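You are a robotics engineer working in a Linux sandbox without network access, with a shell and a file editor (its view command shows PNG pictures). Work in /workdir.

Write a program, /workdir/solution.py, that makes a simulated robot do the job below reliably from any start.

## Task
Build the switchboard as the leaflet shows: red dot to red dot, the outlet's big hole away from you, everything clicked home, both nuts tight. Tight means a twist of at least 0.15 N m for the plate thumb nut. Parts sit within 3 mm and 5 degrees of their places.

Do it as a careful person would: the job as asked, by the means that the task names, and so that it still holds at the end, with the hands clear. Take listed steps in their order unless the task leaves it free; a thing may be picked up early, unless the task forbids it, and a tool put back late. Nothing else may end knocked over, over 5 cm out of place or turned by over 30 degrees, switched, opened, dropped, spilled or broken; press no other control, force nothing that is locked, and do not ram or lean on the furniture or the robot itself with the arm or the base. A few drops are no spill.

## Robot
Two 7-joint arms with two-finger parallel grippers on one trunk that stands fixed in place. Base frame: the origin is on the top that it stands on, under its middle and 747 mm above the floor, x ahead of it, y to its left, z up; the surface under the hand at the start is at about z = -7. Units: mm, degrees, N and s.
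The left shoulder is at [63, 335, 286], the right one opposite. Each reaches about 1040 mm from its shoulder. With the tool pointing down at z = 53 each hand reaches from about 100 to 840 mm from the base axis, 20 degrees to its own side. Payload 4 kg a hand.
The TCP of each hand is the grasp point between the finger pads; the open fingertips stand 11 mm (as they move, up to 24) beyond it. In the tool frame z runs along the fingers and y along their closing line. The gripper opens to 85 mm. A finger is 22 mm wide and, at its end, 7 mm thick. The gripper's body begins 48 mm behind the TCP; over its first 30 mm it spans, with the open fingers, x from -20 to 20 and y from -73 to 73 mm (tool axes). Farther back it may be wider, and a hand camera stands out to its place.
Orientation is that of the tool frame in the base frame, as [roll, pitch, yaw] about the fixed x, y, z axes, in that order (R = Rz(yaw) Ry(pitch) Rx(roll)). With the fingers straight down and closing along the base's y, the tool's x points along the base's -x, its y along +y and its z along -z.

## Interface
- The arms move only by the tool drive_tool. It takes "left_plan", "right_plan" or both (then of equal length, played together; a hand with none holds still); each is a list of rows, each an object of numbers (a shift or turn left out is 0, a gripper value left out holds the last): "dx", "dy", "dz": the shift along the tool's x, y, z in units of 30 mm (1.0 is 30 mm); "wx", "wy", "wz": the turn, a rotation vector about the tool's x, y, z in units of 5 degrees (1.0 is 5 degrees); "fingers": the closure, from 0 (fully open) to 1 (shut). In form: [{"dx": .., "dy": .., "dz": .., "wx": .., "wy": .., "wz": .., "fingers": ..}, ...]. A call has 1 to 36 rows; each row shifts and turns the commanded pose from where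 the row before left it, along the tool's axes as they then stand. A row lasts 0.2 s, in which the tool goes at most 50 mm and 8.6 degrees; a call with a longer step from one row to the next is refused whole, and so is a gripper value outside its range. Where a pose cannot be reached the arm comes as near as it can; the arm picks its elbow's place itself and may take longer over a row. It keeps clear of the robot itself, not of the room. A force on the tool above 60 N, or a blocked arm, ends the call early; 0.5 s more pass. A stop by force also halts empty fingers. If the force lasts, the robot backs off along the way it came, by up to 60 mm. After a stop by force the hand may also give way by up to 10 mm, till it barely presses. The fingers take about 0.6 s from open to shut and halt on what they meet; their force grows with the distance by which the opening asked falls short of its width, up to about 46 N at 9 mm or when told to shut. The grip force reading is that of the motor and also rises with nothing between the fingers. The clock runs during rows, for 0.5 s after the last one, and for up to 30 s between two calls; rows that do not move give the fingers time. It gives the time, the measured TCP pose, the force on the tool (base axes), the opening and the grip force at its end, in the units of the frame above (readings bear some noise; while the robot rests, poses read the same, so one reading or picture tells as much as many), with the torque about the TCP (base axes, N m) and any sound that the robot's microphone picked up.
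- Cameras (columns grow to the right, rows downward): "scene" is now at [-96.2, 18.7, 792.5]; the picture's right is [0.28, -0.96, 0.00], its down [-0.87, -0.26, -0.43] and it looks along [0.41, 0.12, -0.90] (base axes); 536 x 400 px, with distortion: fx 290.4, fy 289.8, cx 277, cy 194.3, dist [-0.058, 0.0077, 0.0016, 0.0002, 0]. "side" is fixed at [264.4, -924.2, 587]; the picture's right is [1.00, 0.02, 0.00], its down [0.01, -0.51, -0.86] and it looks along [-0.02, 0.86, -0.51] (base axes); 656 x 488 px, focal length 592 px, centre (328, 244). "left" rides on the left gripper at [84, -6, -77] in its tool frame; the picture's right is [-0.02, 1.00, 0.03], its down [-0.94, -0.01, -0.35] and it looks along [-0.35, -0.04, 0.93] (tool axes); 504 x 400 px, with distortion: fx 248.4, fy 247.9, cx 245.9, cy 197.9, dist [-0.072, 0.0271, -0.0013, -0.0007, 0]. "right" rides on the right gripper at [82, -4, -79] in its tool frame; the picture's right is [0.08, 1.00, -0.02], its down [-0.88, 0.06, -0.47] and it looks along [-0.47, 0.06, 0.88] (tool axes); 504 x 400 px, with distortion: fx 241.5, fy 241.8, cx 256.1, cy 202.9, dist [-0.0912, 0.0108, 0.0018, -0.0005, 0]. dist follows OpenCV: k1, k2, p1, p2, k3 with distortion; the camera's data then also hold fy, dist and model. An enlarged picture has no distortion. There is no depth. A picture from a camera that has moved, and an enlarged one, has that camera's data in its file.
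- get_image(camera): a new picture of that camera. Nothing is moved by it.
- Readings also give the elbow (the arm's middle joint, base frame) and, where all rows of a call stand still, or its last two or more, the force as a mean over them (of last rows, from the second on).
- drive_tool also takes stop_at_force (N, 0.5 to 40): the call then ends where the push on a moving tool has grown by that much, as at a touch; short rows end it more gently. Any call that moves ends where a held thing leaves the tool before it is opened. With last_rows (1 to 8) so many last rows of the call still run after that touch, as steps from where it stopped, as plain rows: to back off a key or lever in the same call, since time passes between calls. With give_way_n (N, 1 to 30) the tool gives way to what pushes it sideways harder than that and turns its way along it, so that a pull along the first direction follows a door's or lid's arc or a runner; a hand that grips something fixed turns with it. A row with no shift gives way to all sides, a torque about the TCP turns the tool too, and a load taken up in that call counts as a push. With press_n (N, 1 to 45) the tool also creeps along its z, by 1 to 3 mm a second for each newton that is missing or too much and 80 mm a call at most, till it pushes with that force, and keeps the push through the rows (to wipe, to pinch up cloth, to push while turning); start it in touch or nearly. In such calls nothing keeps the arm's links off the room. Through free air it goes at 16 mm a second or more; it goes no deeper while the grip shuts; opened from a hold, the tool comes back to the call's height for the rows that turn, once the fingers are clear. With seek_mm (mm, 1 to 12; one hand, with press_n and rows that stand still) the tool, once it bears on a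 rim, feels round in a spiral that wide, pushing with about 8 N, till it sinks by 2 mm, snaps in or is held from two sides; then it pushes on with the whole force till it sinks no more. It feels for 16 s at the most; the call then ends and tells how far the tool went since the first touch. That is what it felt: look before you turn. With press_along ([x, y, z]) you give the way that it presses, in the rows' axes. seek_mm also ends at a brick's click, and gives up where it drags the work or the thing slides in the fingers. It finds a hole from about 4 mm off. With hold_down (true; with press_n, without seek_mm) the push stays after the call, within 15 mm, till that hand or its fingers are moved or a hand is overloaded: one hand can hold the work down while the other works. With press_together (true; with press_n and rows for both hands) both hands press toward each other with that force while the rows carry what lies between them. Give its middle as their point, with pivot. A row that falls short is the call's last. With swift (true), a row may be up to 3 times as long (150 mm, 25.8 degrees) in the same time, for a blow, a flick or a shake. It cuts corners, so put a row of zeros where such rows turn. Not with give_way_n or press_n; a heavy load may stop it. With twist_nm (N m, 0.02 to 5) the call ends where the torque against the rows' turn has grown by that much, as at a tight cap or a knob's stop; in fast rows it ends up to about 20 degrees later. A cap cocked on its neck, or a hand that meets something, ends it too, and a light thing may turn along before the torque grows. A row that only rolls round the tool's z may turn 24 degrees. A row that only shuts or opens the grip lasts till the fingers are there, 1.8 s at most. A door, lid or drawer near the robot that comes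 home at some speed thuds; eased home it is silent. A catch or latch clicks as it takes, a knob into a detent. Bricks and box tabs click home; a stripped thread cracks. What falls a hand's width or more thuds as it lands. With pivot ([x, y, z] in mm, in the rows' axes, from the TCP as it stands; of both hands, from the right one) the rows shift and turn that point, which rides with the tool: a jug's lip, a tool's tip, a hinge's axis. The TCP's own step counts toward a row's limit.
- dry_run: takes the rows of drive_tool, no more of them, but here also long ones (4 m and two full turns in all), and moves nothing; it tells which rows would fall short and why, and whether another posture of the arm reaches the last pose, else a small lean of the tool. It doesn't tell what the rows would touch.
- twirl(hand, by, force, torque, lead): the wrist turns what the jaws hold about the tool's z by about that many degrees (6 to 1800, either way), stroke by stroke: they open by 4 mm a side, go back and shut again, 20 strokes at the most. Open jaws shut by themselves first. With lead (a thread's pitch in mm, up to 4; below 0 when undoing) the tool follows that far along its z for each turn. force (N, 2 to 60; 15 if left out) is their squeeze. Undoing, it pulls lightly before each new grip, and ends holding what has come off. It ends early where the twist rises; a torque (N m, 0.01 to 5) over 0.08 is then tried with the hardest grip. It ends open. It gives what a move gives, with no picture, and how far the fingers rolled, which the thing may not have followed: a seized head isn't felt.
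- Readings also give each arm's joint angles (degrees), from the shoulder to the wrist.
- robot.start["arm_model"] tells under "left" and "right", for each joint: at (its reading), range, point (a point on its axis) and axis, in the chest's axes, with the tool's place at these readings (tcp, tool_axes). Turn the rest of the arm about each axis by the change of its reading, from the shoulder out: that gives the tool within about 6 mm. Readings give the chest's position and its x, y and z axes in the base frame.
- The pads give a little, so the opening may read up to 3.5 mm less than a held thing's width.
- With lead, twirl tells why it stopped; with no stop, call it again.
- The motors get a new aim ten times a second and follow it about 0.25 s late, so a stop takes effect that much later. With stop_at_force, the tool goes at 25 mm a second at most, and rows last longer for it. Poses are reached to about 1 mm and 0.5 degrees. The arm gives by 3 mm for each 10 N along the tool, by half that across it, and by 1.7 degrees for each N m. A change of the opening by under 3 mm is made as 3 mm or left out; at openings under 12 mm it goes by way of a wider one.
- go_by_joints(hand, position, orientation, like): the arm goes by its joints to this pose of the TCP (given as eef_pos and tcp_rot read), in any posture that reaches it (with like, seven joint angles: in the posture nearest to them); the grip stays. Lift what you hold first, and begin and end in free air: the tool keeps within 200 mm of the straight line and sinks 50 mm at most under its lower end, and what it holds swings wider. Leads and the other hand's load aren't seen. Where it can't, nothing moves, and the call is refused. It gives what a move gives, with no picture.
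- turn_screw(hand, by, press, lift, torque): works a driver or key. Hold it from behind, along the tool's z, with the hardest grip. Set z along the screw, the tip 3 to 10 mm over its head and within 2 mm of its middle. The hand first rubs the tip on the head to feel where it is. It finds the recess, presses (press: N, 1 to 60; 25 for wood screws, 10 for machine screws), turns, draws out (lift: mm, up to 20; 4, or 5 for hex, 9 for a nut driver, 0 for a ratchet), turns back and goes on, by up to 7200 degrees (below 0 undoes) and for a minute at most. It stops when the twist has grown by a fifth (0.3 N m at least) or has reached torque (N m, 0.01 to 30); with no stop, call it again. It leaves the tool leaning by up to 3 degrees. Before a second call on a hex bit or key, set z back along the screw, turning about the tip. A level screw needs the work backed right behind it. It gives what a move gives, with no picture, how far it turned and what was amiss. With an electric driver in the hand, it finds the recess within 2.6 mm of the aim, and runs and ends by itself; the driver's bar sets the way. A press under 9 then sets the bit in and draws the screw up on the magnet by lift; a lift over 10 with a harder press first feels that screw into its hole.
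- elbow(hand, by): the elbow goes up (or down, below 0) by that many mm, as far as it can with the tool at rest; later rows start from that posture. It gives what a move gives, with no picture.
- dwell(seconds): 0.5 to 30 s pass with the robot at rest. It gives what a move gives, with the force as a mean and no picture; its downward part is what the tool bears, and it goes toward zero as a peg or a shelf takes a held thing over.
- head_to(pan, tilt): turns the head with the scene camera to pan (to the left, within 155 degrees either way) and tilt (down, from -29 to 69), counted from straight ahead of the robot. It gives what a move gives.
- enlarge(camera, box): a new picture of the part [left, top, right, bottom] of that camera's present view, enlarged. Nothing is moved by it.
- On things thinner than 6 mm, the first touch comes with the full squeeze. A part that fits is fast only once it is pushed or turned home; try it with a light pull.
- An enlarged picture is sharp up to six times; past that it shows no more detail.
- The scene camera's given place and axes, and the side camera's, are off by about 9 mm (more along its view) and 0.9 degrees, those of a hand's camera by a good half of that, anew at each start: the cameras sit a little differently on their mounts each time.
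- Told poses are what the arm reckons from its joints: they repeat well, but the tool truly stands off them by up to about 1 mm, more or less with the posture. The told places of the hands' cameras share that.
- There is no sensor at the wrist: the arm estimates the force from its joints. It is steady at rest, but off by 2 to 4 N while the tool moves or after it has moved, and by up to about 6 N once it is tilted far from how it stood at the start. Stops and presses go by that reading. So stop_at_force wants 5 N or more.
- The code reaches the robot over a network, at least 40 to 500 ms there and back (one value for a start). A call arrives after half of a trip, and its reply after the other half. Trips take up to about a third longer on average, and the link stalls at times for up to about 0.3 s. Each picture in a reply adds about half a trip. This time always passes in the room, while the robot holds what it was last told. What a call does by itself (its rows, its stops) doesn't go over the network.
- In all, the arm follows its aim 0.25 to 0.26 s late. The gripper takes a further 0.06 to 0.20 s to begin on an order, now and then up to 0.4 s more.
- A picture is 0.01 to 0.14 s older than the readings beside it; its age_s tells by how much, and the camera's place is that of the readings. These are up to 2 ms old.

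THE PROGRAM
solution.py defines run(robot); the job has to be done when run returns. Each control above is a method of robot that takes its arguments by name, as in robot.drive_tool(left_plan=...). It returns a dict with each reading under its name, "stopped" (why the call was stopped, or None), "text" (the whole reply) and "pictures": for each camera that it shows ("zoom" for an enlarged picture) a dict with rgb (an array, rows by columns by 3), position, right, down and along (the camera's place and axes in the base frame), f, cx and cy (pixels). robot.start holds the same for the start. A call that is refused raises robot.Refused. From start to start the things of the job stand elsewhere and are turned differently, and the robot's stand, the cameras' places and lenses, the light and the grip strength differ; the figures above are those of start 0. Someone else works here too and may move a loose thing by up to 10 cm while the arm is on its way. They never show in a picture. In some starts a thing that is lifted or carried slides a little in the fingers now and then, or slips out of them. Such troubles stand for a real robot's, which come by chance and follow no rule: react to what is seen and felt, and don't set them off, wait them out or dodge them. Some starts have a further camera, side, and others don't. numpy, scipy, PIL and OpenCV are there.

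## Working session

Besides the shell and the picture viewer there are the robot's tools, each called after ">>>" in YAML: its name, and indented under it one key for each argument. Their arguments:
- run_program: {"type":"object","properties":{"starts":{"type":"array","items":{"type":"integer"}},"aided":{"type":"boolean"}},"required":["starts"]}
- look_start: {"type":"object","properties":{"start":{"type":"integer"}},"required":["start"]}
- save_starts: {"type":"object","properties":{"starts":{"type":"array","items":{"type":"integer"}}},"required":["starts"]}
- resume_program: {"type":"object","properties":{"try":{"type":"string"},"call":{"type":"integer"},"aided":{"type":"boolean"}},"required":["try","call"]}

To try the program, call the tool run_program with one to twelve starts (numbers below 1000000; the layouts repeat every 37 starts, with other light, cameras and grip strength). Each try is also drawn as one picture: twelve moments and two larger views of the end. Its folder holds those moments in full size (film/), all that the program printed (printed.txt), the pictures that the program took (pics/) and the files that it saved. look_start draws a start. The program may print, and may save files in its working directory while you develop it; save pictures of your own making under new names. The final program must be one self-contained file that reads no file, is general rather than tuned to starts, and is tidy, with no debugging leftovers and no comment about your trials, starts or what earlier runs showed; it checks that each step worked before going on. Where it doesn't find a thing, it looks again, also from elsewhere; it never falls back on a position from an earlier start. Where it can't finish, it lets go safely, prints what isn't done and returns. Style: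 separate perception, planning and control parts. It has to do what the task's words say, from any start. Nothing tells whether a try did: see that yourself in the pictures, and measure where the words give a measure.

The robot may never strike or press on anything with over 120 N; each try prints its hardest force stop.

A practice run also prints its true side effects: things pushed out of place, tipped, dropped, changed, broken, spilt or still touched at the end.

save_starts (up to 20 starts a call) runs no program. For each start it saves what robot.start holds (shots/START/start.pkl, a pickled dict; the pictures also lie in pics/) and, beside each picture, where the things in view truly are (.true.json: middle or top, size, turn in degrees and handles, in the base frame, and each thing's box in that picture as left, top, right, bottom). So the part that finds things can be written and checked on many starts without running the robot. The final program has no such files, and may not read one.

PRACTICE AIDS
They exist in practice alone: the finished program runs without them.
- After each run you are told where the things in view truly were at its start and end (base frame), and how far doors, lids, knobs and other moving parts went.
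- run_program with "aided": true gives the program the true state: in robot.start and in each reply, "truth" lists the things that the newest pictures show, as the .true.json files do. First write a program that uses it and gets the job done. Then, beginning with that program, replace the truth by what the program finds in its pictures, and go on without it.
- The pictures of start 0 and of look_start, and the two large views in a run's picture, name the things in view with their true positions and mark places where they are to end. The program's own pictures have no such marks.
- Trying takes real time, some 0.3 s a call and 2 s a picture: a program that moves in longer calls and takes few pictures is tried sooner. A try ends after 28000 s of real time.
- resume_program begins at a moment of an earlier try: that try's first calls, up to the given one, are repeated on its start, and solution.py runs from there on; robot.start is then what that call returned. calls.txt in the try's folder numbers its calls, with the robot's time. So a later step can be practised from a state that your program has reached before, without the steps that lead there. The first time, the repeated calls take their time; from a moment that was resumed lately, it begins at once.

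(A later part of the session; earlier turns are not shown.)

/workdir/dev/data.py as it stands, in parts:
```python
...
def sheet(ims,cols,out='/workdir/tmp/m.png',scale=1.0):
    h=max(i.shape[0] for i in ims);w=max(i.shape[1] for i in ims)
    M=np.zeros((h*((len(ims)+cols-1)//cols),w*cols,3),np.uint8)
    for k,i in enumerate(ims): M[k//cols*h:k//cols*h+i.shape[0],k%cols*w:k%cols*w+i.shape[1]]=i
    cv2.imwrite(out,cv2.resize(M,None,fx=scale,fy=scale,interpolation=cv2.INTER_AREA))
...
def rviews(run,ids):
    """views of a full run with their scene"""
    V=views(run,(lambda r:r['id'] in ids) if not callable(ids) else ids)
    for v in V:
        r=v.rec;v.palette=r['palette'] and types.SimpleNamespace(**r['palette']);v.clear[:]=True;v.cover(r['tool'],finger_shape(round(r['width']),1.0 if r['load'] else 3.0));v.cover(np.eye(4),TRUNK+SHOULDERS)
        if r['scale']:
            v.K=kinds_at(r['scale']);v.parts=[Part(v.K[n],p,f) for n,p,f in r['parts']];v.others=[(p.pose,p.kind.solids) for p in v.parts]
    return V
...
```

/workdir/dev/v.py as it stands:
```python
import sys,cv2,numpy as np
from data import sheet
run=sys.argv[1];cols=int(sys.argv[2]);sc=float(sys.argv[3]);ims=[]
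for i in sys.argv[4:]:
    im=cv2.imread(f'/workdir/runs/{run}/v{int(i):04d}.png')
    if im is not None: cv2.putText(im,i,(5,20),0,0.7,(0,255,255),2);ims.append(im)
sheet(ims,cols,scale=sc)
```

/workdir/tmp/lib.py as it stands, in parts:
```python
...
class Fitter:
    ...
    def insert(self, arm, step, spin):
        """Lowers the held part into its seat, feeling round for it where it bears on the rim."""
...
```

```bash
cd /workdir && export OMP_NUM_THREADS=1; python dev/v.py 035_start45 3 0.8 897 900 903 2>/dev/null; cp tmp/m.png tmp/a.png; python dev/v.py 035_start47 3 0.8 295 305 311 2>/dev/null; cp tmp/m.png tmp/b.png;  python dev/v.py 032_start7 3 0.8 1477 1483 1490 2>/dev/null; cp tmp/m.png tmp/c.png; python - <<'E'
import sys;sys.path.insert(0,'dev')
from data import *
V=rviews('025_start7',lambda r:'inspect_long' in r['tag']);sheet([v.rgb[...,::-1] for v in V[-3:]],3,'tmp/d.png',0.8)
sheet([cv2.imread(f'tmp/{n}.png') for n in 'abcd'],1)
E
```

```text
(no output)
```

View /workdir/tmp/m.png

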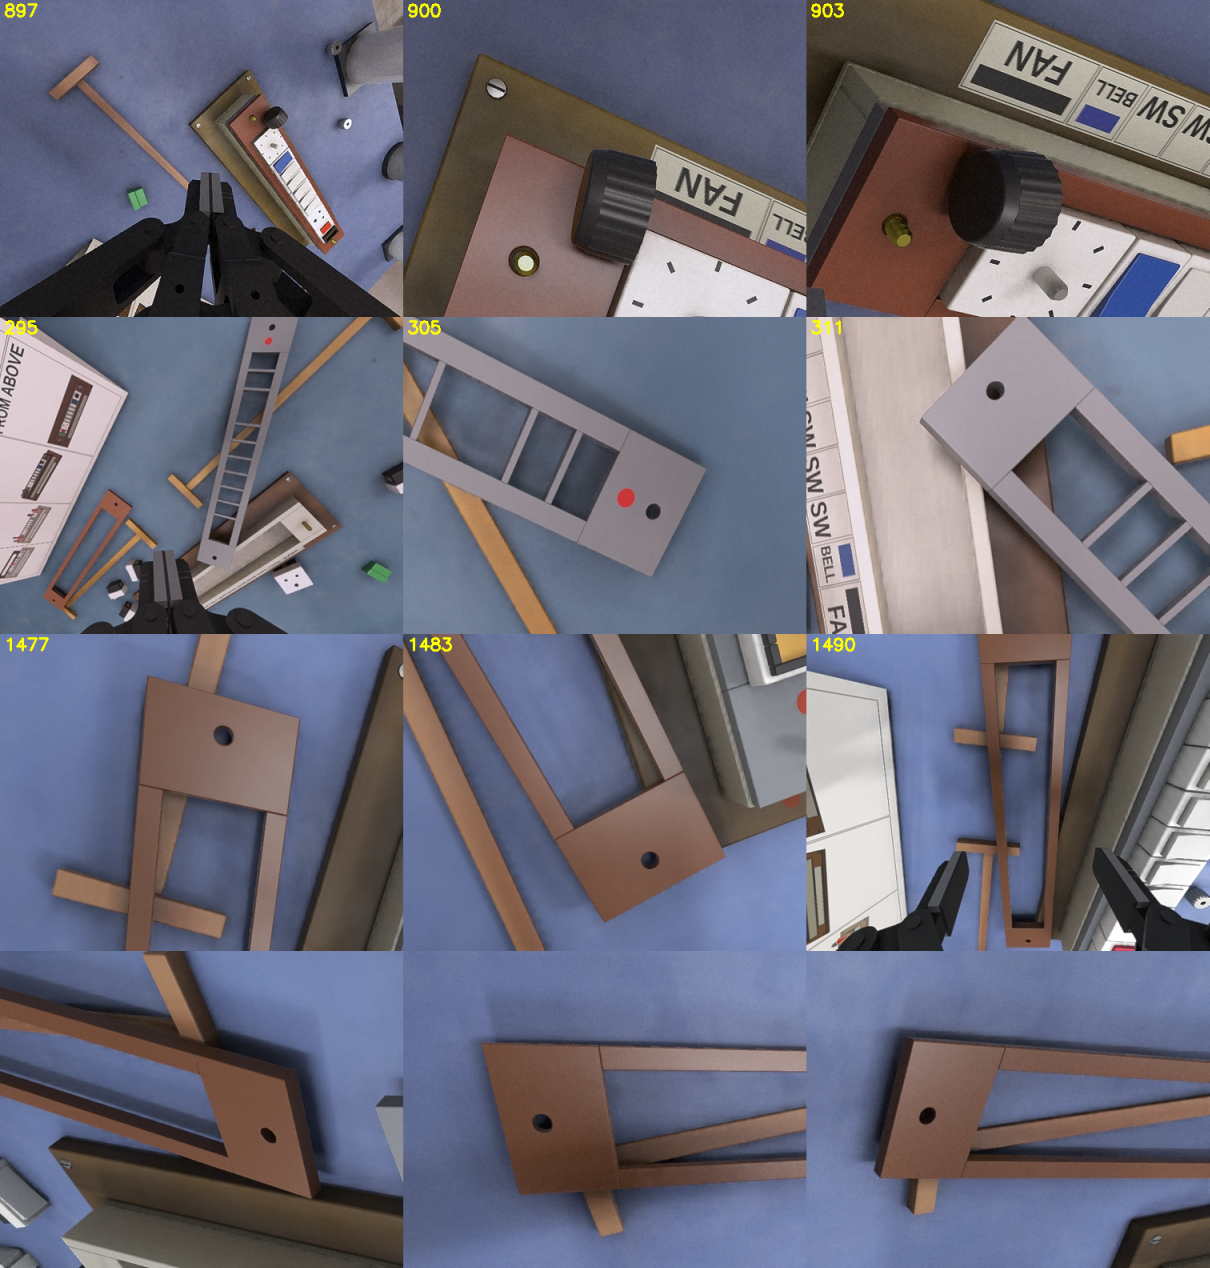

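```bash
cd /workdir && ls && wc -l src/* && cat mk.sh && ls dev tmp | head -150
```

```text
__pycache__
dev
mk.sh
pics
runs
shots
solution.py
src
start0
tmp
   117 src/a_head.py
   235 src/b_solid.py
   132 src/c_view.py
    85 src/d_calib.py
   134 src/e_fit.py
   164 src/f_survey.py
   279 src/g_recognise.py
   143 src/h_scene.py
    86 src/k_kin.py
   144 src/l_room.py
   257 src/n_plan.py
   212 src/p_arm.py
   239 src/q_look.py
   281 src/r_handle.py
    37 src/s_job.py
  2545 total
#!/bin/bash
# offline library and development solution
cd /workdir
( cat src/[a-z]_*.py; echo; echo "def log(*a): print('   ',*a)"; echo "def check(s): return ''" ) > tmp/lib.py
cat src/[a-z]_*.py dev/rec.py "$@" > solution.py
python -m pyflakes solution.py 2>/dev/null | grep -v "^solution.py:.*_" ; python -m py_compile solution.py
dev:
base0.py
d.sh
data.py
e1.py
e2.py
exp.py
l.sh
mkresume.py
mon.sh
mont.py
p.sh
r.sh
rec.py
sub.py
t1.py
t10.py
t11.py
t12.py
t13.py
t14.py
t15.py
t16.py
t17.py
t18.py
t19.py
t2.py
t20.py
t21.py
t22.py
t23.py
t3.py
t30.py
t31.py
t32.py
t33.py
t34.py
t35.py
t36.py
t37.py
t38.py
t39.py
t4.py
t40.py
t41.py
t42.py
t43.py
t44.py
t45.py
t46.py
t47.py
t48.py
t49.py
t5.py
t50.py
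t51.py
t52.py
t53.py
t54.py
t55.py
t6.py
t7.py
t8.py
t9.py
tab.py
v.py

tmp:
a.png
a.txt
b.png
b.py
b.txt
c.png
cal.pkl
d.png
e.py
lib.py
m.png
m2.png
o1
o1.txt
o2
o2.txt
rec0.pkl
rec14.pkl
rec2.pkl
rec3.pkl
rec4.pkl
rec8.pkl
rec9.pkl
resume.py
src_022
src_023
src_030
src_033
src_034
tr.pkl
x_drag.py
x_drop.py
x_drop2.py
x_nut.py
x_seed.py
```

```bash
cd /workdir && ./mk.sh; cat src/a_head.py src/b_solid.py src/c_view.py
```

```text
"""Builds the modular switchboard with two arms.

Layout of this file: geometry helpers, the shapes of the parts, perception,
planning, control, and last the job itself. Units are mm, degrees and N.
"""
import collections
import contextlib
import functools
import itertools

import cv2
import numpy as np
from scipy import ndimage
from scipy.optimize import least_squares
from scipy.spatial import ConvexHull
from scipy.spatial.transform import Rotation

HANDS = ("left", "right")
UP = np.array([0.0, 0.0, 1.0])


class Trouble(Exception):
    """A step didn't work."""


class NoView(Trouble):
    """No camera can be brought to see a place."""


# =============================================================================
# Geometry helpers. A pose is a 4 x 4 matrix.
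# =============================================================================

def shift(x=0.0, y=0.0, z=0.0):
    pose = np.eye(4)
    pose[:3, 3] = x, y, z
    return pose


def turn(x=0.0, y=0.0, z=0.0):
    """Pose of a rotation vector."""
    pose = np.eye(4)
    pose[:3, :3] = cv2.Rodrigues(np.radians([x, y, z], dtype=float))[0]
    return pose


def poses_of(rotations, points=0.0):
    """A stack of poses."""
    poses = np.tile(np.eye(4), (len(rotations), 1, 1))
    poses[:, :3, :3], poses[:, :3, 3] = rotations.as_matrix(), points
    return poses


def turns(vectors, points=0.0):
    return poses_of(Rotation.from_rotvec(vectors, degrees=True), points)


def turn_of(pose):
    """Rotation vector of a pose."""
    return Rotation.from_matrix(pose[..., :3, :3]).as_rotvec(degrees=True)


def inverse(pose):
    return np.linalg.inv(pose)


def apply(pose, points):
    """Points moved by a pose, or by each of a stack of poses."""
    if pose.ndim == 2:
        return np.asarray(points, float) @ pose[:3, :3].T + pose[:3, 3]
    return points @ pose[:, :3, :3].transpose(0, 2, 1) + pose[:, None, :3, 3]


def norm(vectors):
    return np.linalg.norm(vectors, axis=-1)


def unit(vectors):
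    return vectors / np.maximum(norm(vectors), 1e-9)[..., None]


def wrap(angle, period=360.0):
    return (angle + period / 2) % period - period / 2


def heading(vector):
    return np.degrees(np.arctan2(vector[1], vector[0]))


def angle_between(a, b):
    return np.degrees(np.arccos(np.clip(np.sum(unit(a) * unit(b), axis=-1), -1, 1)))


def gap(a, b):
    """Distance and angle between two poses."""
    return norm(a[:3, 3] - b[:3, 3]), norm(turn_of(inverse(a) @ b))


def blend(a, b, share):
    """The pose that share of the way from a to b."""
    pose = a @ turn(*(turn_of(inverse(a) @ b) * share))
    pose[:3, 3] = a[:3, 3] + (b[:3, 3] - a[:3, 3]) * share
    return pose


def subdivide(poses, step, angle):
    """A path through the poses in steps no longer than given."""
    path = [poses[0]]
    for before, after in zip(poses, poses[1:]):
        count = int(max(np.divide(gap(before, after), (step, angle)))) + 1
        path += [blend(before, after, k / count) for k in range(1, count + 1)]
    return path


def pointing_down(point, azimuth, lean=0.0):
    """Tool pose with the camera's side toward azimuth; a lean above 0 raises that side."""
    return shift(*point) @ turn(z=azimuth) @ turn(x=180) @ turn(y=lean)


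# =============================================================================
# Shapes
# =============================================================================

class Solid:
    """A convex piece of one colour. Edges are rounded by `fillet`; `creases` are sharp edges."""

    def __init__(self, corners, colour, fillet=0.0, creases=()):
        self.corners = np.asarray(corners, float)
        self.colour, self.fillet, self.creases = colour, fillet, list(creases)
        self.core = self.corners - fillet * np.sign(self.corners - self.corners.mean(axis=0))

    def planes(self):
        return np.unique(ConvexHull(self.corners).equations.round(5), axis=0)

    def hit(self, eye, rays):
        """Distance along each ray to the solid (inf for a miss) and the face's normal."""
        slope = rays @ self.planes[:, :3].T
        reach = -(self.planes[:, :3] @ eye + self.planes[:, 3]) / np.where(slope == 0, 1e-12, slope)
        entry = np.where(slope < 0, reach, -np.inf)
        near, far = entry.max(axis=1), np.where(slope >= 0, reach, np.inf).min(axis=1)
        return np.where((near < far) & (near > 0), near, np.inf), self.planes[entry.argmax(axis=1), :3]

    def moved(self, pose):
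        return Solid(apply(pose, self.corners), self.colour, self.fillet, self.creases)

    def scaled(self, scale):
        return Solid(self.corners * scale, self.colour, self.fillet * scale, self.creases)


def block(x, y, z, colour, fillet=0.0, sharp=False):
    """A box; each extent is a (low, high) pair or a width about zero."""
    spans = [(-s / 2, s / 2) if np.isscalar(s) else s for s in (x, y, z)]
    creases = [(1, 3), (5, 7), (1, 5), (3, 7)] if sharp else ()
    return Solid(list(itertools.product(*spans)), colour, fillet, creases)


def turned(profile, colour, x=0.0, y=0.0):
    """A round piece from its (diameter, height) pairs."""
    angles = np.linspace(0, 2 * np.pi, 24, endpoint=False)
    return Solid([(x + d / 2 * np.cos(a), y + d / 2 * np.sin(a), z) for d, z in profile for a in angles], colour)


def spot(diameter, x, y, z, colour):
    return turned([(diameter, z - 0.05), (diameter, z + 0.05)], colour, x, y)


def skin(solids, spacing):
    """Points on the corners, edges and faces of solids, about that far apart."""
    points = [solid.corners for solid in solids]
    for solid in solids:
        for triangle in solid.corners[ConvexHull(solid.corners).simplices]:
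            count = int(np.ceil(norm(triangle - np.roll(triangle, 1, axis=0)).max() / spacing * 1.5))
            shares = np.array([(i, j, count - i - j) for i in range(count + 1) for j in range(count + 1 - i)])
            points.append(shares[np.argsort(shares.min(axis=1))] @ triangle / count)
    points = np.vstack(points)
    return points[np.unique(np.rint(points / spacing), axis=0, return_index=True)[1]]


def tip_reach(width):
    """How far the fingertips stand beyond the TCP at this opening."""
    return np.sqrt(56.0 ** 2 - (width / 2 - 6.5) ** 2) - 31.9


@functools.cache
def finger_shape(width, slack=0.0):
    """Pads, their backs, and two pairs of knuckles, in the tool frame."""
    tip, half = tip_reach(width), width / 2
    return [block(depth + 2 * slack, sorted((side * (half + inner - slack), side * (half + outer + slack))),
                  (tip - back - slack, tip - front + slack), "dark")
            for depth, inner, outer, front, back in ((22, 0, 7, 0, 37), (15, 7, 13, 7, 42),
                                                     (39, 1, 14, 36, 50), (39, 0, 32, 42, 64))
            for side in (-1, 1)]


@functools.cache
def hand_points(width):
    """Points of the fingers, and of the rest of the hand with its camera, in the tool frame."""
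    fingers = finger_shape(width)
    body = [block(40, 112 + width / 2.5, (-85, -48), "dark"), turned([(70, -84), (88, -98), (90, -165)], "dark"),
            block((-47, -20), 34, (-118, -80), "dark"), block((30, 72), 92, (-160, -135), "dark"),
            Solid([(x, y, z) for y in (-18, 18) for x, z in ((40, -108), (66, -75), (92, -64), (102, -90))], "dark")]
    return skin(fingers[:4], 5.0), skin(fingers[4:] + body, 13.0)


def trunk_shape():
    """The robot's fixed parts: the head's post and the arms' columns."""
    solids = [turned([(110, -12), (102, 8), (102, 48)], "robot"), block(76, 66, (48, 92), "robot"),
              block((-120, 56), 64, (92, 114), "robot")]
    for z in range(110, 780, 60):
        solids.append(block((2 - z / 4 - 12, 2 - z / 4 + 46), 42, (z, z + 60), "robot"))
    for y in (-330, 330):
        solids.append(block((4, 116), (y - 56, y + 56), (-12, 2), "robot"))
        solids += [turned([(96, z), (96, z + 55)], "robot", 60, y) for z in range(0, 330, 55)]
    return solids


def frame_shape(outer, window, z, colour):
    """Four bars round a window; both are given as (length, width)."""
    solids = []
    for side in (-0.5, 0.5):
        solids.append(block(sorted((side * window[0], side * outer[0])), outer[1], z, colour, sharp=True))
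        solids.append(block(window[0], sorted((side * window[1], side * outer[1])), z, colour, sharp=True))
    return solids


TRUNK = trunk_shape()
SHOULDERS = [turned([(130, z), (130, z + 60)], "robot", 60, y) for y in (-330, 330) for z in (220, 280)]
PITCH, STUD_X, LETTERING_Y, LEAD = 23.71, 169.4, -51.0, 1.0
DOT_X = {"box": 195.7, "grid": 153.4}
SHEET, HEAD, BOX_HEIGHT, BOARD_HEIGHT = 8.06, 14.1, 34.3, 11.8

# The leaflet: the modules from the red dot on, with their places in pitches, and all steps in their order.
ROW = [("fuse", -5.5), ("indicator", -4.5), ("outlet", -3), *(("switch", k - 1.5) for k in range(5)),
       ("bell push", 3.5), ("regulator", 5)]
Step = collections.namedtuple("Step", "name base x z clicks")
STEPS = [Step("grid", "box", 0, 0, False),
         *(Step(name, "grid", place * PITCH, SHEET, True) for name, place in ROW),
         Step("plate", "grid", 0, SHEET, False),
         Step("cap", "grid", 5 * PITCH, SHEET + HEAD, True),
         Step("carrier", "grid", -5.5 * PITCH, SHEET + HEAD + 12.1, True),
         Step("nut", "box", -STUD_X, 2 * SHEET, False),
         Step("nut", "box", STUD_X, 2 * SHEET, False)]


class Kind:
    """A sort of part. Its z points up when it is fitted, and its origin lies on its seat.

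    grip: the block by which it is held. lowest: how far down the fingertips may be as it is fitted.
    entry: how far it sinks into its place. turns: the turns about z that leave it the same; None if round.
    """

    def __init__(self, name, scale, solids, grip, lowest, entry, turns):
        self.name, self.scale, self.lowest, self.entry, self.turns = name, scale, lowest, entry * scale, turns
        self.solids = [solid.scaled(scale) for solid in solids]
        self.corners = np.vstack([solid.corners for solid in self.solids])
        self.middle = (self.corners.min(axis=0) + self.corners.max(axis=0)) / 2
        self.size = np.ptp(self.corners, axis=0)
        self.grip_middle = grip.corners.mean(axis=0) * scale
        self.grip_size = np.ptp(grip.corners, axis=0) * scale
        self.long = self.size[0] > 200
        self.entered = 5.0 if self.long else self.entry - 2.0
        self.in_row = any(name == module for module, _ in ROW)

    def skin(self):
        return skin(self.solids, 9.0)

    def specks(self):
        """Points strewn evenly over the outside: places, normals times area, and colours."""
        faces = [(solid.corners[corners], plane[:3], solid.colour) for solid in self.solids
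                 for hull in [ConvexHull(solid.corners)] for corners, plane in zip(hull.simplices, hull.equations)]
        triangles, normals, colours = map(np.array, zip(*faces))
        sides = triangles[:, 1:] - triangles[:, :1]
        areas = np.cumsum(norm(np.cross(sides[:, 0], sides[:, 1])) / 2)
        count = 3000 if self.long else 800
        draws = np.outer(np.arange(1, count + 1), [0.8191725, 0.6710436, 0.5497005]) % 1
        face = np.searchsorted(areas, draws[:, 0] * areas[-1])
        shares = np.where(draws[:, 1:].sum(axis=1, keepdims=True) > 1, 1 - draws[:, 1:], draws[:, 1:])
        points = triangles[face, 0] + np.einsum("ni,nij->nj", shares, sides[face])
        outside = np.all([np.any((points + 0.04 * normals[face]) @ solid.planes[:, :3].T + solid.planes[:, 3] > 0, 1)
                          for solid in self.solids], axis=0)
        return points[outside], normals[face][outside] * areas[-1] / count, colours[face][outside]


class Part:
    """One thing of the kit and where it is."""

    def __init__(self, kind, pose, fitted=False):
        self.kind, self.pose, self.fitted = kind, pose, fitted

    @property
    def middle(self):
        return apply(self.pose, self.kind.middle)

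    @property
    def corners(self):
        return apply(self.pose, self.kind.corners)


def make_kinds(scale):
    """The kit's parts at a given scale."""
    kinds = {}

    def add(name, *shape):
        kinds[name] = Kind(name, scale, *shape)

    def module(name, units, face, turns):
        head = block(units * PITCH - 0.6, 40.3, (0, HEAD), "white", 0.8)
        body = block(units * PITCH - 4.5, 34.1, (-16.1, 0), "dark", 0.8)
        add(name, [body, head, *face], head, 3, 16.1, turns)

    def rocker(colour):
        return Solid([(x, y, HEAD + z) for x in (-8.8, 8.8) for y, z in ((-11.2, 0), (16.4, 0), (15.9, 4.4))], colour)

    holder = frame_shape((18.7, 34.9), (12.8, 29), (HEAD, 19.15), "dark")
    module("fuse", 1, [*holder, block(12.8, 29, (HEAD, HEAD + 0.2), "pocket")], (0, 180))
    module("indicator", 1, [block(16, 24, (HEAD - 1, 17.1), "red", 0.8)], (0, 180))
    module("outlet", 2, [spot(7, 0, 9.1, HEAD, "dark"), *(spot(5.2, x, -7, HEAD, "dark") for x in (-9.6, 9.6))], (0,))
    module("switch", 1, [rocker("white")], (0,))
    module("bell push", 1, [rocker("blue")], (0,))
    module("regulator", 2, [turned([(6, HEAD), (6, 22.6), (4, 24.6)], "steel")], (0, 180))

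    holes = [spot(7.4, x, 0, SHEET, "hole") for x in (-STUD_X, STUD_X)]
    bars = [block((k * PITCH - 1.7, k * PITCH + 1.7), 35, (0, SHEET), "grey", sharp=True)
            for k in (-5, -4, -2, -1, 0, 1, 2, 3, 4)]
    grid = frame_shape((369, 56.4), (281.2, 35), (0, SHEET), "grey") + bars
    add("grid", [*grid, *holes, spot(8.8, -DOT_X["grid"], 0, SHEET, "red")],
        block(369, 56.4, (0, SHEET), ""), 1.5, 23.5, (0,))
    plate = frame_shape((369, 60.5), (285, 41.9), (0, SHEET), "wood")
    add("plate", plate + holes, block(369, 60.5, (0, SHEET), ""), 1.5, 19.5, (0, 180))

    head = block(14.8, 30.8, (0, 9.7), "green", 1.2)
    carrier = [block(12, 28.2, (-12.1, 0), "green", 0.6), head]
    add("carrier", carrier, head, -1, 5.1, (0, 180))
    cap = [turned([(26.8, 0), (26.8, 11.8)], "dark"), turned([(24.7, 11.8), (24.7, 15.4), (23.2, 16.3)], "dark"),
           spot(8, 0, 0, 0, "hole")]
    add("cap", cap, block(26.7, 26.7, (0, 12), ""), 2.5, 10.5, None)
    nut = [turned([(20.6, 4.3), (22.8, 5.4), (22.8, 14.9), (20.2, 16)], "mirror"), spot(20.3, 0, 0, 16.1, "steel"),
           turned([(17.8, 0.1), (17.8, 4.3)], "mirror"), spot(17.9, 0, 0, 0.1, "steel"),
           spot(6.9, 0, 0, 0, "hole"), spot(6.55, 0, 0, 16.2, "hole")]
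    add("nut", nut, block(22.2, 22.2, (4, 16), ""), 6.5, 11, None)

    floor = -BOX_HEIGHT
    board = block(413.2, 124.9, (floor - BOARD_HEIGHT, floor), "wood", sharp=True)
    box = [board, block(294.6, 47, (floor, floor + 2), "cream"), spot(8.8, -DOT_X["box"], 0, floor, "red"),
           block(12 * PITCH, (-58.5, -34.5), (floor, floor + 0.1), "print"),
           *frame_shape((369, 60.5), (294.6, 47), (floor, 0), "cream"),
           *(turned([(5.8, 0), (5.8, 22), (4, 23.5)], "brass", x) for x in (-STUD_X, STUD_X))]
    add("box", box, board, 0, 0, (0,))
    return kinds


# =============================================================================
# Perception
# =============================================================================

def fill_hull(image, pixels, value):
    corners = np.rint(np.clip(pixels, -9999, 9999) * 16).astype(np.int32)
    cv2.fillConvexPoly(image, cv2.convexHull(corners), value, shift=4)


class View:
    """One picture with its camera. `others` are the known things about, as (pose, solids)."""

    def __init__(self, picture, joints=None, palette=None):
        self.rgb, self.joints, self.palette = picture["rgb"], joints, palette
        self.told = shift(*picture["position"])
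        axes = np.array([picture["right"], picture["down"], picture["along"]]).T
        self.told[:3, :3] = Rotation.from_matrix(axes).as_matrix()
        self.pose = self.told
        self.focal = np.array([picture["f"], picture.get("fy", picture["f"])], float)
        self.centre = np.array([picture["cx"], picture["cy"]], float) - 0.5
        self.dist = picture.get("dist")
        self.size = np.array(self.rgb.shape[1::-1])
        self.clear = np.ones(self.rgb.shape[:2], bool)
        self.others = []

    @property
    def eye(self):
        return self.pose[:3, 3]

    def colours(self):
        return Colours(self)

    def opponent(self):
        """The picture as brightness and two colour differences."""
        smooth = cv2.GaussianBlur(self.rgb.astype(np.float32), (0, 0), 1.0)
        return cv2.transform(smooth, np.array([[1 / 3] * 3, [-1.2, 0, 1.2], [-0.6, 1.2, -0.6]]))

    def forget(self):
        """Frees the memory of the colours, which can be worked out again."""
        vars(self).pop("colours", None)

    def depth(self, points):
        return (np.asarray(points, float) - self.eye) @ self.pose[:3, 2]

    def project(self, points):
        local = (np.asarray(points, float) - self.eye) @ self.pose[:3, :3]
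        flat = local[..., :2] / np.maximum(local[..., 2:], 1.0)
        if self.dist is not None:
            r2 = np.minimum(np.sum(flat ** 2, axis=-1, keepdims=True), 2.5)
            flat = flat * (1 + self.dist[0] * r2 + self.dist[1] * r2 ** 2)
        return flat * self.focal + self.centre

    def rays(self, pixels):
        flat = (np.asarray(pixels, float) - self.centre) / self.focal
        return unit(np.concatenate([flat, np.ones_like(flat[..., :1])], -1) @ self.pose[:3, :3].T)

    def on_level(self, pixels, z):
        """The points at height z that these pixels show."""
        rays = self.rays(pixels)
        return self.eye + rays * ((z - self.eye[2]) / np.minimum(rays[..., 2:], -1e-3))

    def cover(self, pose, solids):
        """Marks what these solids hide as not to be looked at."""
        covered = np.zeros(self.clear.shape, np.uint8)
        for solid in solids:
            corners = apply(pose, solid.corners)
            if self.depth(corners).min() > 5:
                fill_hull(covered, self.project(corners), 1)
        self.clear &= covered == 0

    def shows(self, pixels, border=0.0):
        """Which pixels lie in the picture and aren't covered by the robot."""
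        inside = np.all((pixels >= border) & (pixels <= self.size - 1 - border), axis=-1)
        return inside & self.pick(self.clear, pixels)

    def pick(self, image, pixels):
        index = np.clip(np.rint(pixels), 0, self.size - 1).astype(int)
        return image[index[..., 1], index[..., 0]]

    @staticmethod
    def sample(image, pixels):
        """Interpolates an image at a 2-D array of pixels."""
        pixels = np.clip(pixels, -9999, 9999).astype(np.float32)
        return cv2.remap(image, pixels[..., 0], pixels[..., 1], cv2.INTER_LINEAR,
                         borderMode=cv2.BORDER_REPLICATE)


def level_grid(pose, x_range, y_range, step):
    """Points of a pose's x-y plane, as an array of rows along x by columns along y."""
    x, y = np.meshgrid(np.arange(*x_range, step), np.arange(*y_range, step), indexing="ij")
    return apply(pose, np.stack([x, y, np.zeros_like(x)], -1))


def tint(rgb):
    """Brightness, blueness and greenness of a picture, all logarithmic."""
    return cv2.transform(np.log(rgb.astype(np.float32) + 4), np.array([[1 / 3] * 3, [-1, 0, 1], [-0.5, 1, -0.5]]))


def ramp(values, zero, one):
    return np.clip((values - zero) / (one - zero), 0, 1)


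class Palette:
    """How a camera shows the table top and plain grey, which it sees on the arms' columns."""

    def __init__(self, views):
        def tints(points):
            return np.vstack([view.pick(tint(cv2.blur(view.rgb, (3, 3))), pixels[view.shows(pixels, 2)])
                              for view in views for pixels in [view.project(points)]])

        columns = list(itertools.product((45, 60, 75), (-345, -330, -315, 315, 330, 345), range(50, 200, 10)))
        self.grey = np.median(tints(columns), axis=0) * np.float32([0, 1, 1])
        top = tints(level_grid(np.eye(4), (0, 450), (-450, 450), 8).reshape(-1, 3)) - self.grey
        self.table = np.median(top[top[:, 1] > np.percentile(top[:, 1], 70) / 2], axis=0)


class Colours:
    """What the pixels of a view look like; `table` and `wood` are shares from 0 to 1."""

    def __init__(self, view):
        smooth = cv2.GaussianBlur(view.rgb.astype(np.float32), (0, 0), 1.0)
        level, self.blue, self.green = cv2.split(tint(smooth) - view.palette.grey)
        usual_level, table_blue, table_green = view.palette.table
        hue = ramp(self.blue, 0.4 * table_blue, 0.65 * table_blue) * ramp(np.abs(self.green - table_green), 0.14, 0.08)
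        sure = (hue > 0.99) & view.clear
        self.light = level - (np.median(level[sure]) if sure.sum() > 2000 else usual_level)
        self.table = hue * ramp(self.light, -1.5, -1.1) * ramp(self.blue, table_blue + 0.3, table_blue + 0.15)
        self.wood = ramp(self.blue, -0.15, -0.3) * ramp(np.abs(self.green + 0.03), 0.3, 0.2)
```

```bash
cd /workdir && cat src/d_calib.py src/e_fit.py src/f_survey.py
```

```text
def match_patch(image, patch, near, reach):
    """Sub-pixel corner (row, column) of a patch in an image, and how well it matches."""
    low = np.maximum(np.rint(near).astype(int) - reach, 0)
    window = image[low[0]:low[0] + patch.shape[0] + 2 * reach, low[1]:low[1] + patch.shape[1] + 2 * reach]
    if np.any(np.array(window.shape) < np.array(patch.shape) + 2):
        return near, 0.0
    score = cv2.matchTemplate(window, patch, cv2.TM_CCOEFF_NORMED)
    row, col = np.add(np.unravel_index(score[1:-1, 1:-1].argmax(), score[1:-1, 1:-1].shape), 1)
    offset = [peak_offset(*score[row - 1:row + 2, col]), peak_offset(*score[row, col - 1:col + 2])]
    return low + [row, col] + offset, score[row, col]


def peak_offset(before, peak, after):
    return np.clip(0.5 * (before - after) / np.minimum(before - 2 * peak + after, -1e-9), -0.5, 0.5)


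def track_lettering(views, label):
    """Pixels of the same bits of the label's lettering in each view (NaN where not seen)."""
    step, side = 0.25, 48
    grid = level_grid(label, (-85, 85), (-55, 55), step)
    inks = []
    for view in views:
        pixels = view.project(grid)
        plan = view.sample(view.rgb.astype(np.float32).mean(axis=2), pixels)
        ink = cv2.morphologyEx(plan, cv2.MORPH_BLACKHAT, np.ones((13, 13), np.uint8))
        ink -= cv2.morphologyEx(ink, cv2.MORPH_OPEN, np.ones((45, 1), np.uint8))
        inks.append(cv2.GaussianBlur(ink * view.shows(pixels, 3), (0, 0), 1.2))
    inked = cv2.boxFilter(inks[0], -1, (side, 8 * side))[len(grid) // 2]
    start = np.array([len(grid) // 2 - 4 * side, np.argmax(inked[side:-side]) + side // 2])
    strip = inks[0][start[0]:start[0] + 8 * side, start[1]:start[1] + side]
    tracks = np.full((len(views), 8, 2), np.nan)
    for i, (view, ink) in enumerate(zip(views, inks)):
        found, _ = match_patch(ink, strip, start, 80)
        for k in range(8):
            corner, score = match_patch(ink, strip[k * side:(k + 1) * side], found + [k * side, 0], 10)
            if score > 0.8:
                middle = grid[0, 0] + label[:3, :2] @ (corner + (side - 1) / 2) * step
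                tracks[i, k] = view.project(middle)
    return tracks


class Calibration:
    """How an arm's camera mount and the zeros of its joints differ from what is told."""

    SPREAD = np.array([5.0] * 3 + [0.5] * 3 + [0.1] * 7)

    def __init__(self, model, values=np.zeros(13)):
        self.model, self.zeros = model, values[6:13]
        self.mount = shift(*values[:3]) @ turn(*values[3:6])

    def bias(self, postures):
        """The moves that take the tool from its told poses to its true ones."""
        return self.model.forward(postures + self.zeros) @ inverse(self.model.forward(postures))

    def correct(self, views):
        for view, bias in zip(views, self.bias(np.array([view.joints for view in views]))):
            view.pose = bias @ view.told @ self.mount


def calibrate(models, views, label):
    """Calibrations of the arms from each one's views of the label, the label's height and the remaining error."""
    def calibrations(values):
        found = [Calibration(model, own) for model, own in zip(models, values[:-1].reshape(len(models), -1))]
        for calibration, own in zip(found, views):
            calibration.correct(own)
        return found

    def scatter(values):
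        calibrations(values)
        points = np.array([view.on_level(track, values[-1]) for view, track in zip(every_view, tracks)])
        middle = np.nansum(points, axis=0) / np.maximum(seen.sum(axis=0), 1)[:, None]
        return np.nan_to_num(points - middle)[..., :2]

    every_view, spread = sum(views, []), np.tile(Calibration.SPREAD, len(models))
    values = np.append(0 * spread, label[2, 3])
    for _ in range(2):
        calibrations(values)
        tracks = track_lettering(every_view, shift(z=values[-1] - label[2, 3]) @ label)
        seen = np.isfinite(tracks[..., 0])
        values = least_squares(lambda v: np.append(scatter(v), 0.35 * v[:-1] / spread), values,
                               loss="soft_l1", f_scale=0.4, x_scale=[*spread, 5]).x
    enough = all(np.sum(own.sum(axis=1) >= 3) >= 9 for own in np.split(seen, len(models)))
    return calibrations(values), values[-1], np.percentile(norm(scatter(values))[seen], 85) if enough else np.inf


def first_hits(view, scene, pixels):
    """Colour, distance and face normal of what a scene of (pose, solids) shows at these pixels."""
    rays = view.rays(pixels)
    colour = np.full(len(rays), "table", dtype="U8")
    distance, normal = np.full(len(rays), np.inf), np.zeros_like(rays)
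    for pose, solids in scene:
        eye, local = apply(inverse(pose), view.eye), rays @ pose[:3, :3]
        for solid in solids:
            corners = view.project(apply(pose, solid.corners))
            near = np.flatnonzero(np.all((pixels >= corners.min(axis=0)) & (pixels <= corners.max(axis=0)), axis=1))
            if len(near):
                reach, face = solid.hit(eye, local[near])
                nearer = reach < distance[near]
                hits = near[nearer]
                colour[hits], distance[hits], normal[hits] = solid.colour, reach[nearer], face[nearer] @ pose[:3, :3].T
    return colour, distance, normal


class Outline:
    """Points along the edges that a shape shows in a view, and where the picture has them."""

    SPACING = 7.0

    def __init__(self, view, pose, solids):
        self.view = view
        rows = []
        for index, solid in enumerate(solids):
            world = apply(pose, solid.core)
            pixels, depths = view.project(world), view.depth(world)
            if depths.min() < 5:
                continue
            hull = cv2.convexHull(pixels.astype(np.float32), returnPoints=False)[:, 0]
            edges = {tuple(sorted(pair)) for pair in zip(hull, np.roll(hull, 1))} | set(solid.creases)
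            for a, b in edges:
                count = min(int(norm(pixels[b] - pixels[a]) / self.SPACING + 0.75), 400)
                share = (np.arange(count) + 0.5) / max(count, 1)
                share = share * depths[a] / (share * depths[a] + (1 - share) * depths[b])
                normal = unit((pixels[b] - pixels[a])[::-1] * [1, -1])
                normal *= 1 if normal @ (pixels[a] - pixels.mean(axis=0)) >= 0 else -1
                points = solid.core[a] + share[:, None] * (solid.core[b] - solid.core[a])
                rows.append(np.column_stack([points, np.tile([*normal, solid.fillet, index, a, b], (count, 1)), share]))
        self.rows = np.vstack(rows) if rows else np.zeros((0, 10))
        self.keep(view.shows(self.pixels(pose), 4))
        self.keep(self._visible(pose, solids))
        self.found = self.pixels(pose)
        self.weight = np.zeros(len(self.rows))

    def keep(self, which):
        self.rows = self.rows[which]

    def pixel_size(self, pose, scale=1.0):
        return self.view.depth(apply(pose, self.rows[:, :3] * scale)) / self.view.focal[0]

    def pixels(self, pose, scale=1.0):
        rounding = self.rows[:, 5] * scale / self.pixel_size(pose, scale)
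        return self.view.project(apply(pose, self.rows[:, :3] * scale)) + self.rows[:, 3:5] * rounding[:, None]

    def _visible(self, pose, solids):
        """Edges that nothing hides and that part two colours or two differently lit faces."""
        scene = [(pose, solids)] + self.view.others
        pixels, normals = self.pixels(pose), self.rows[:, 3:5]
        own = norm(apply(pose, self.rows[:, :3]) - self.view.eye)
        own_colour = np.array([solid.colour for solid in solids])[self.rows[:, 6].astype(int)]
        inside = 1.5 + 1.8 * (own_colour == "mirror") / self.pixel_size(pose)
        beyond = 1.5 + 0.45 * self.rows[:, 5] / self.pixel_size(pose)
        colour, distance, face = (np.split(values, 2) for values in first_hits(
            self.view, scene, np.vstack([pixels - inside[:, None] * normals, pixels + beyond[:, None] * normals])))
        sharp = np.array([bool(solid.creases) for solid in solids])[self.rows[:, 6].astype(int)]
        unhidden = (colour[0] == own_colour) & (np.maximum(*distance) > own - 2.5)
        return unhidden & ((colour[0] != colour[1]) | (sharp & (np.sum(face[0] * face[1], axis=1) < 0.5)))

    def search(self, pose, reach):
        """Looks across each edge, up to reach mm away, for the strongest step in colour."""
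        if not len(self.rows):
            return
        pixels, normals = self.pixels(pose), self.rows[:, 3:5]
        span = int(max(reach / np.median(self.pixel_size(pose)), 3.0)) + 2
        offsets = np.arange(-span, span + 1.0)
        across = pixels[:, None] + normals[:, None] * offsets[:, None]
        along = (normals[:, ::-1] * [1, -1])[:, None]
        profile = np.mean([self.view.sample(self.view.opponent, across + k * along) for k in (-3, -1, 1, 3)], axis=0)
        step = norm(profile[:, 2:] - profile[:, :-2])
        contrast = step / np.sqrt(profile[:, 1:-1, 0] + 20)
        peak = (step[:, 1:-1] >= step[:, :-2]) & (step[:, 1:-1] >= step[:, 2:])
        merit = peak * np.minimum(contrast[:, 1:-1], 1.5) * (1 - 0.6 * (offsets[2:-2] / span) ** 2)
        rows, best = np.arange(len(step)), merit.argmax(axis=1) + 1
        fine = peak_offset(step[rows, best - 1], step[rows, best], step[rows, best + 1])
        self.found = pixels + normals * (offsets[best + 1] + fine)[:, None]
        self.weight = np.clip((merit.max(axis=1) - 0.2) / 0.6, 0, 1)

    def errors(self, pose, scale=1.0):
        """Distance in mm of each edge point from where it was found."""
        return np.sum((self.pixels(pose, scale) - self.found) * self.rows[:, 3:5], axis=1) * self.pixel_size(pose, scale)


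class Fit:
    """A pose fitted to pictures; `support` is the share of the edges that they confirm."""

    def __init__(self, views, solids, pose, slack, reaches=(3.0, 1.5, 0.8), frame=None, scale_slack=0.0):
        """slack: how far (mm, degrees) the pose may shift along and turn about the axes of frame."""
        frame = shift(*pose[:3, 3]) if frame is None else frame
        within = inverse(frame) @ pose
        slack = np.append(slack, scale_slack)
        free = np.flatnonzero(slack)
        values = np.zeros(7)

        def pose_of(v):
            return frame @ shift(*v[:3]) @ turn(*v[3:6]) @ within

        def errors(v):
            return np.concatenate([o.errors(pose_of(v), (1 + v[6]) / drawn) for o in outlines])

        for reach in reaches:
            drawn = 1 + values[6]
            shape = [solid.scaled(drawn) for solid in solids] if values[6] else solids
            outlines = [Outline(view, pose_of(values), shape) for view in views]
            for outline in outlines:
                outline.search(pose_of(values), reach)
            weight = np.concatenate([outline.weight for outline in outlines])
            size = np.concatenate([outline.pixel_size(pose_of(values)) for outline in outlines])
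            start, error = values.copy(), errors(values)
            jacobian = np.column_stack([(errors(values + 1e-3 * np.eye(7)[i]) - error) / 1e-3 for i in free])
            for tolerance in np.geomspace(reach / 2, reach / 5, 8):
                left = error + jacobian @ (values - start)[free]
                trust = weight / (1 + (left / np.maximum(tolerance, 0.7 * size)) ** 2) ** 2 / (0.5 + 2 * size) ** 2
                normal = jacobian.T @ (jacobian * trust[:, None]) + np.diag(slack[free] ** -2.0)
                values[free] -= np.linalg.solve(normal, jacobian.T @ (trust * left) + values[free] / slack[free] ** 2)
        self.pose, self.scale = pose_of(values), 1 + values[6]
        self.outlines = outlines
        confirmed = (np.abs(errors(values)) < 0.25 + 1.2 * size) & (weight > 0.15)
        self.count = int(confirmed.sum())
        self.support = self.count / max(len(confirmed), 20)


class Plan:
    """The table as seen from above, put together from several views."""

    CELL = 2.0
    CORNER = np.float32([-300, -1150])
    SHAPE = (680, 1150)
    BANDS = [np.s_[row:row + 40] for row in range(0, 680, 40)]

    def __init__(self, views, level):
        self.level = level
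        shares = self.blend(views, self.points(level + 12), lambda view: [view.colours.table, view.colours.wood, 1])
        self.table, self.wood, self.other = shares[0], shares[1], shares[2] - shares[0] - shares[1]
        self.bare = self._bare(views)
        self.top = self.footprint(self.points()[largest_piece(self.bare)][::7])

    @classmethod
    def cells(cls, points):
        """Row and column of points."""
        return (np.asarray(points)[..., :2] - cls.CORNER) / cls.CELL

    @classmethod
    def at(cls, layer, points):
        """What a layer holds under points."""
        cells = np.clip(cls.cells(points) + 0.5, 0, np.subtract(cls.SHAPE, 1)).astype(int)
        return layer[cells[..., 0], cells[..., 1]]

    @classmethod
    def points(cls, z=0.0):
        x, y = np.indices(cls.SHAPE, np.float32) * cls.CELL + cls.CORNER[:, None, None]
        return np.dstack([x, y, np.full_like(x, z)])

    @classmethod
    def footprint(cls, points):
        mask = np.zeros(cls.SHAPE, np.uint8)
        fill_hull(mask, cls.cells(points)[:, ::-1], 1)
        return mask > 0

    @classmethod
    def depth_in(cls, mask):
        """How many mm each cell lies inside a mask."""
        return cv2.distanceTransform(mask.astype(np.uint8), cv2.DIST_L2, 5) * cls.CELL

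    @classmethod
    def grown(cls, mask, by):
        """A mask grown by so many mm, or shrunk if that is below 0."""
        return cls.depth_in(~mask) <= by if by > 0 else cls.depth_in(mask) > -by

    @classmethod
    def blend(cls, views, points, layers_of):
        """What layers of the views show at these points, trusting steep views most; 0 where unseen."""
        sums = None
        for view in views:
            clear = view.clear.astype(np.float32)
            image = np.dstack([layer * clear for layer in layers_of(view)] + [clear])
            sums = np.zeros((*cls.SHAPE, image.shape[2]), np.float32) if sums is None else sums
            for rows in cls.BANDS:
                pixels = view.project(points[rows])
                weight = view.shows(pixels, 1) * unit(view.eye - points[rows])[..., 2] ** 8
                sums[rows] += view.sample(image, pixels) * weight[..., None]
            view.forget()
        *totals, trust = cv2.split(sums)
        return [np.where(trust > 0.02, total / (trust + 1e-9), 0) for total in totals]

    def _bare(self, views):
        """Where any view shows the bare table."""
        points = self.points(self.level)
        seen = np.zeros(self.SHAPE, bool)
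        for view in views:
            table = ndimage.binary_erosion(view.colours.table > 0.7, np.ones((2, 2)))
            for rows in self.BANDS:
                pixels, steep = view.project(points[rows]), unit(view.eye - points[rows])[..., 2] > 0.45
                seen[rows] |= view.pick(table, pixels) & view.shows(pixels, 1) & steep
            view.forget()
        return self.grown(self.grown(seen, -4), 4)

    def locate(self, kind, taken=()):
        """The pose, at height 0, at which a long thing's top view matches best."""
        free = self.top.copy()
        for part in taken:
            free &= ~self.footprint(part.corners)
        layers = [cv2.pyrDown(layer * free) for layer in (self.table, self.wood, self.other)]
        half = int(kind.size[0] / self.CELL / 4) + 8
        best = (-np.inf, None)
        for yaw in np.arange(-180.0, 0.0, 1.5):
            drawing = np.zeros((4 * half + 1,) * 2, np.uint8)
            for solid in kind.solids:
                cells = apply(turn(z=yaw), solid.corners)[:, 1::-1] / self.CELL + 2 * half
                fill_hull(drawing, cells, 1 if solid.colour == "wood" else 2)
            solid, around = drawing > 0, self.grown(drawing > 0, 14) & (drawing == 0)
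            patterns = [around / around.sum(), (drawing == 1) / solid.sum(), (drawing == 2) / solid.sum()]
            score = sum(cv2.filter2D(layer, -1, 4 * cv2.pyrDown(pattern), borderType=cv2.BORDER_CONSTANT)
                        for layer, pattern in zip(layers, patterns)) - 1
            if score.max() > best[0]:
                cell = np.unravel_index(score.argmax(), score.shape)
                best = (score.max(), shift(*(self.CORNER + 2 * self.CELL * np.array(cell))) @ turn(z=yaw))
        return best[1]

    def furniture(self, known):
        """Heights of what isn't of the kit: rests, leaflet, clutter, the wall and the robot's trunk."""
        explained = ~self.grown(self.top, -15)
        for corners in [part.corners for part in known] + [solid.corners for solid in TRUNK]:
            explained |= self.footprint(corners)
        explained = self.grown(explained, 5)
        x = self.points()[..., 0]
        beyond = self.depth_in(~self.top)
        wall = (beyond > 0) & (x > x[self.top].max() - 200)
        heights = np.where(wall, 700, np.clip(2 * (beyond - 100), 0, 250)).astype(np.float32)
        heights[(self.wood > 0.4) & ~explained] = 11
        bulky = self.grown(self.grown(~self.bare & ~explained & (x > 200), -30), 45) & ~self.bare
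        pieces, count = ndimage.label(bulky & ~explained)
        for piece in range(1, count + 1):
            heights = np.maximum(heights, self._bulk_heights(self.points()[pieces == piece]))
        return stand_on(heights + np.float32(self.level), np.eye(4), TRUNK)

    def _bulk_heights(self, points):
        """A wide thing is taken to slope up from its front edge, like the leaflet; a small one is a lump."""
        area = self.grown(self.footprint(points), 6)
        if np.ptp(points[:, 1]) < 250:
            return area * np.float32(100 if len(points) > 700 else 0)
        normals = np.array([turn(z=angle)[:3, 0] for angle in range(-50, 51)])
        reach = points @ normals.T
        front = np.percentile(reach, 0.5, axis=0)
        best = np.argmax(np.sum(reach < front + 10, axis=0))
        return (area * np.clip(1.6 * (self.points() @ normals[best] - front[best] + 10), 0, 280)).astype(np.float32)


def largest_piece(mask):
    pieces, _ = ndimage.label(mask)
    return pieces == np.argmax(np.bincount(pieces.ravel())[1:]) + 1


def stand_on(heights, pose, solids):
    """Raises a plan of heights to the tops of these solids."""
    for solid in solids:
        corners = apply(pose, solid.corners)
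        cells = Plan.cells(corners)
        low = np.maximum(cells.min(axis=0).astype(int), 0)
        high = np.maximum(cells.max(axis=0).astype(int) + 2, 0)
        patch = heights[low[0]:high[0], low[1]:high[1]]
        if patch.size:
            tops = np.full(patch.shape, -np.inf, np.float32)
            fill_hull(tops, (cells - low)[:, ::-1], float(corners[:, 2].max()))
            np.maximum(patch, tops, out=patch)
    return heights


def red_dot_first(views, part):
    """A long part's pose, turned so that its red dot is where the views show it; face down if they show none."""
    dot = next(solid for solid in part.kind.solids if solid.colour == "red").corners.mean(axis=0)
    ring = np.array([turn(z=angle)[:3, 0] for angle in range(0, 360, 30)])

    def redness(pose):
        steps = []
        for view in views:
            pixels = view.project(apply(pose, dot + np.array([2.0, 7.0])[:, None, None] * ring))
            if view.shows(pixels, 1).all():
                inner, outer = np.median(view.sample(view.colours.green + view.colours.blue / 2, pixels), axis=1)
                steps.append(outer - inner)
        return np.percentile(steps, 75) if steps else 0.1

    pose = max((part.pose, part.pose @ turn(z=180)), key=redness)
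    return pose if redness(pose) > 0.04 else pose @ shift(*2 * part.kind.middle) @ turn(x=180)
```

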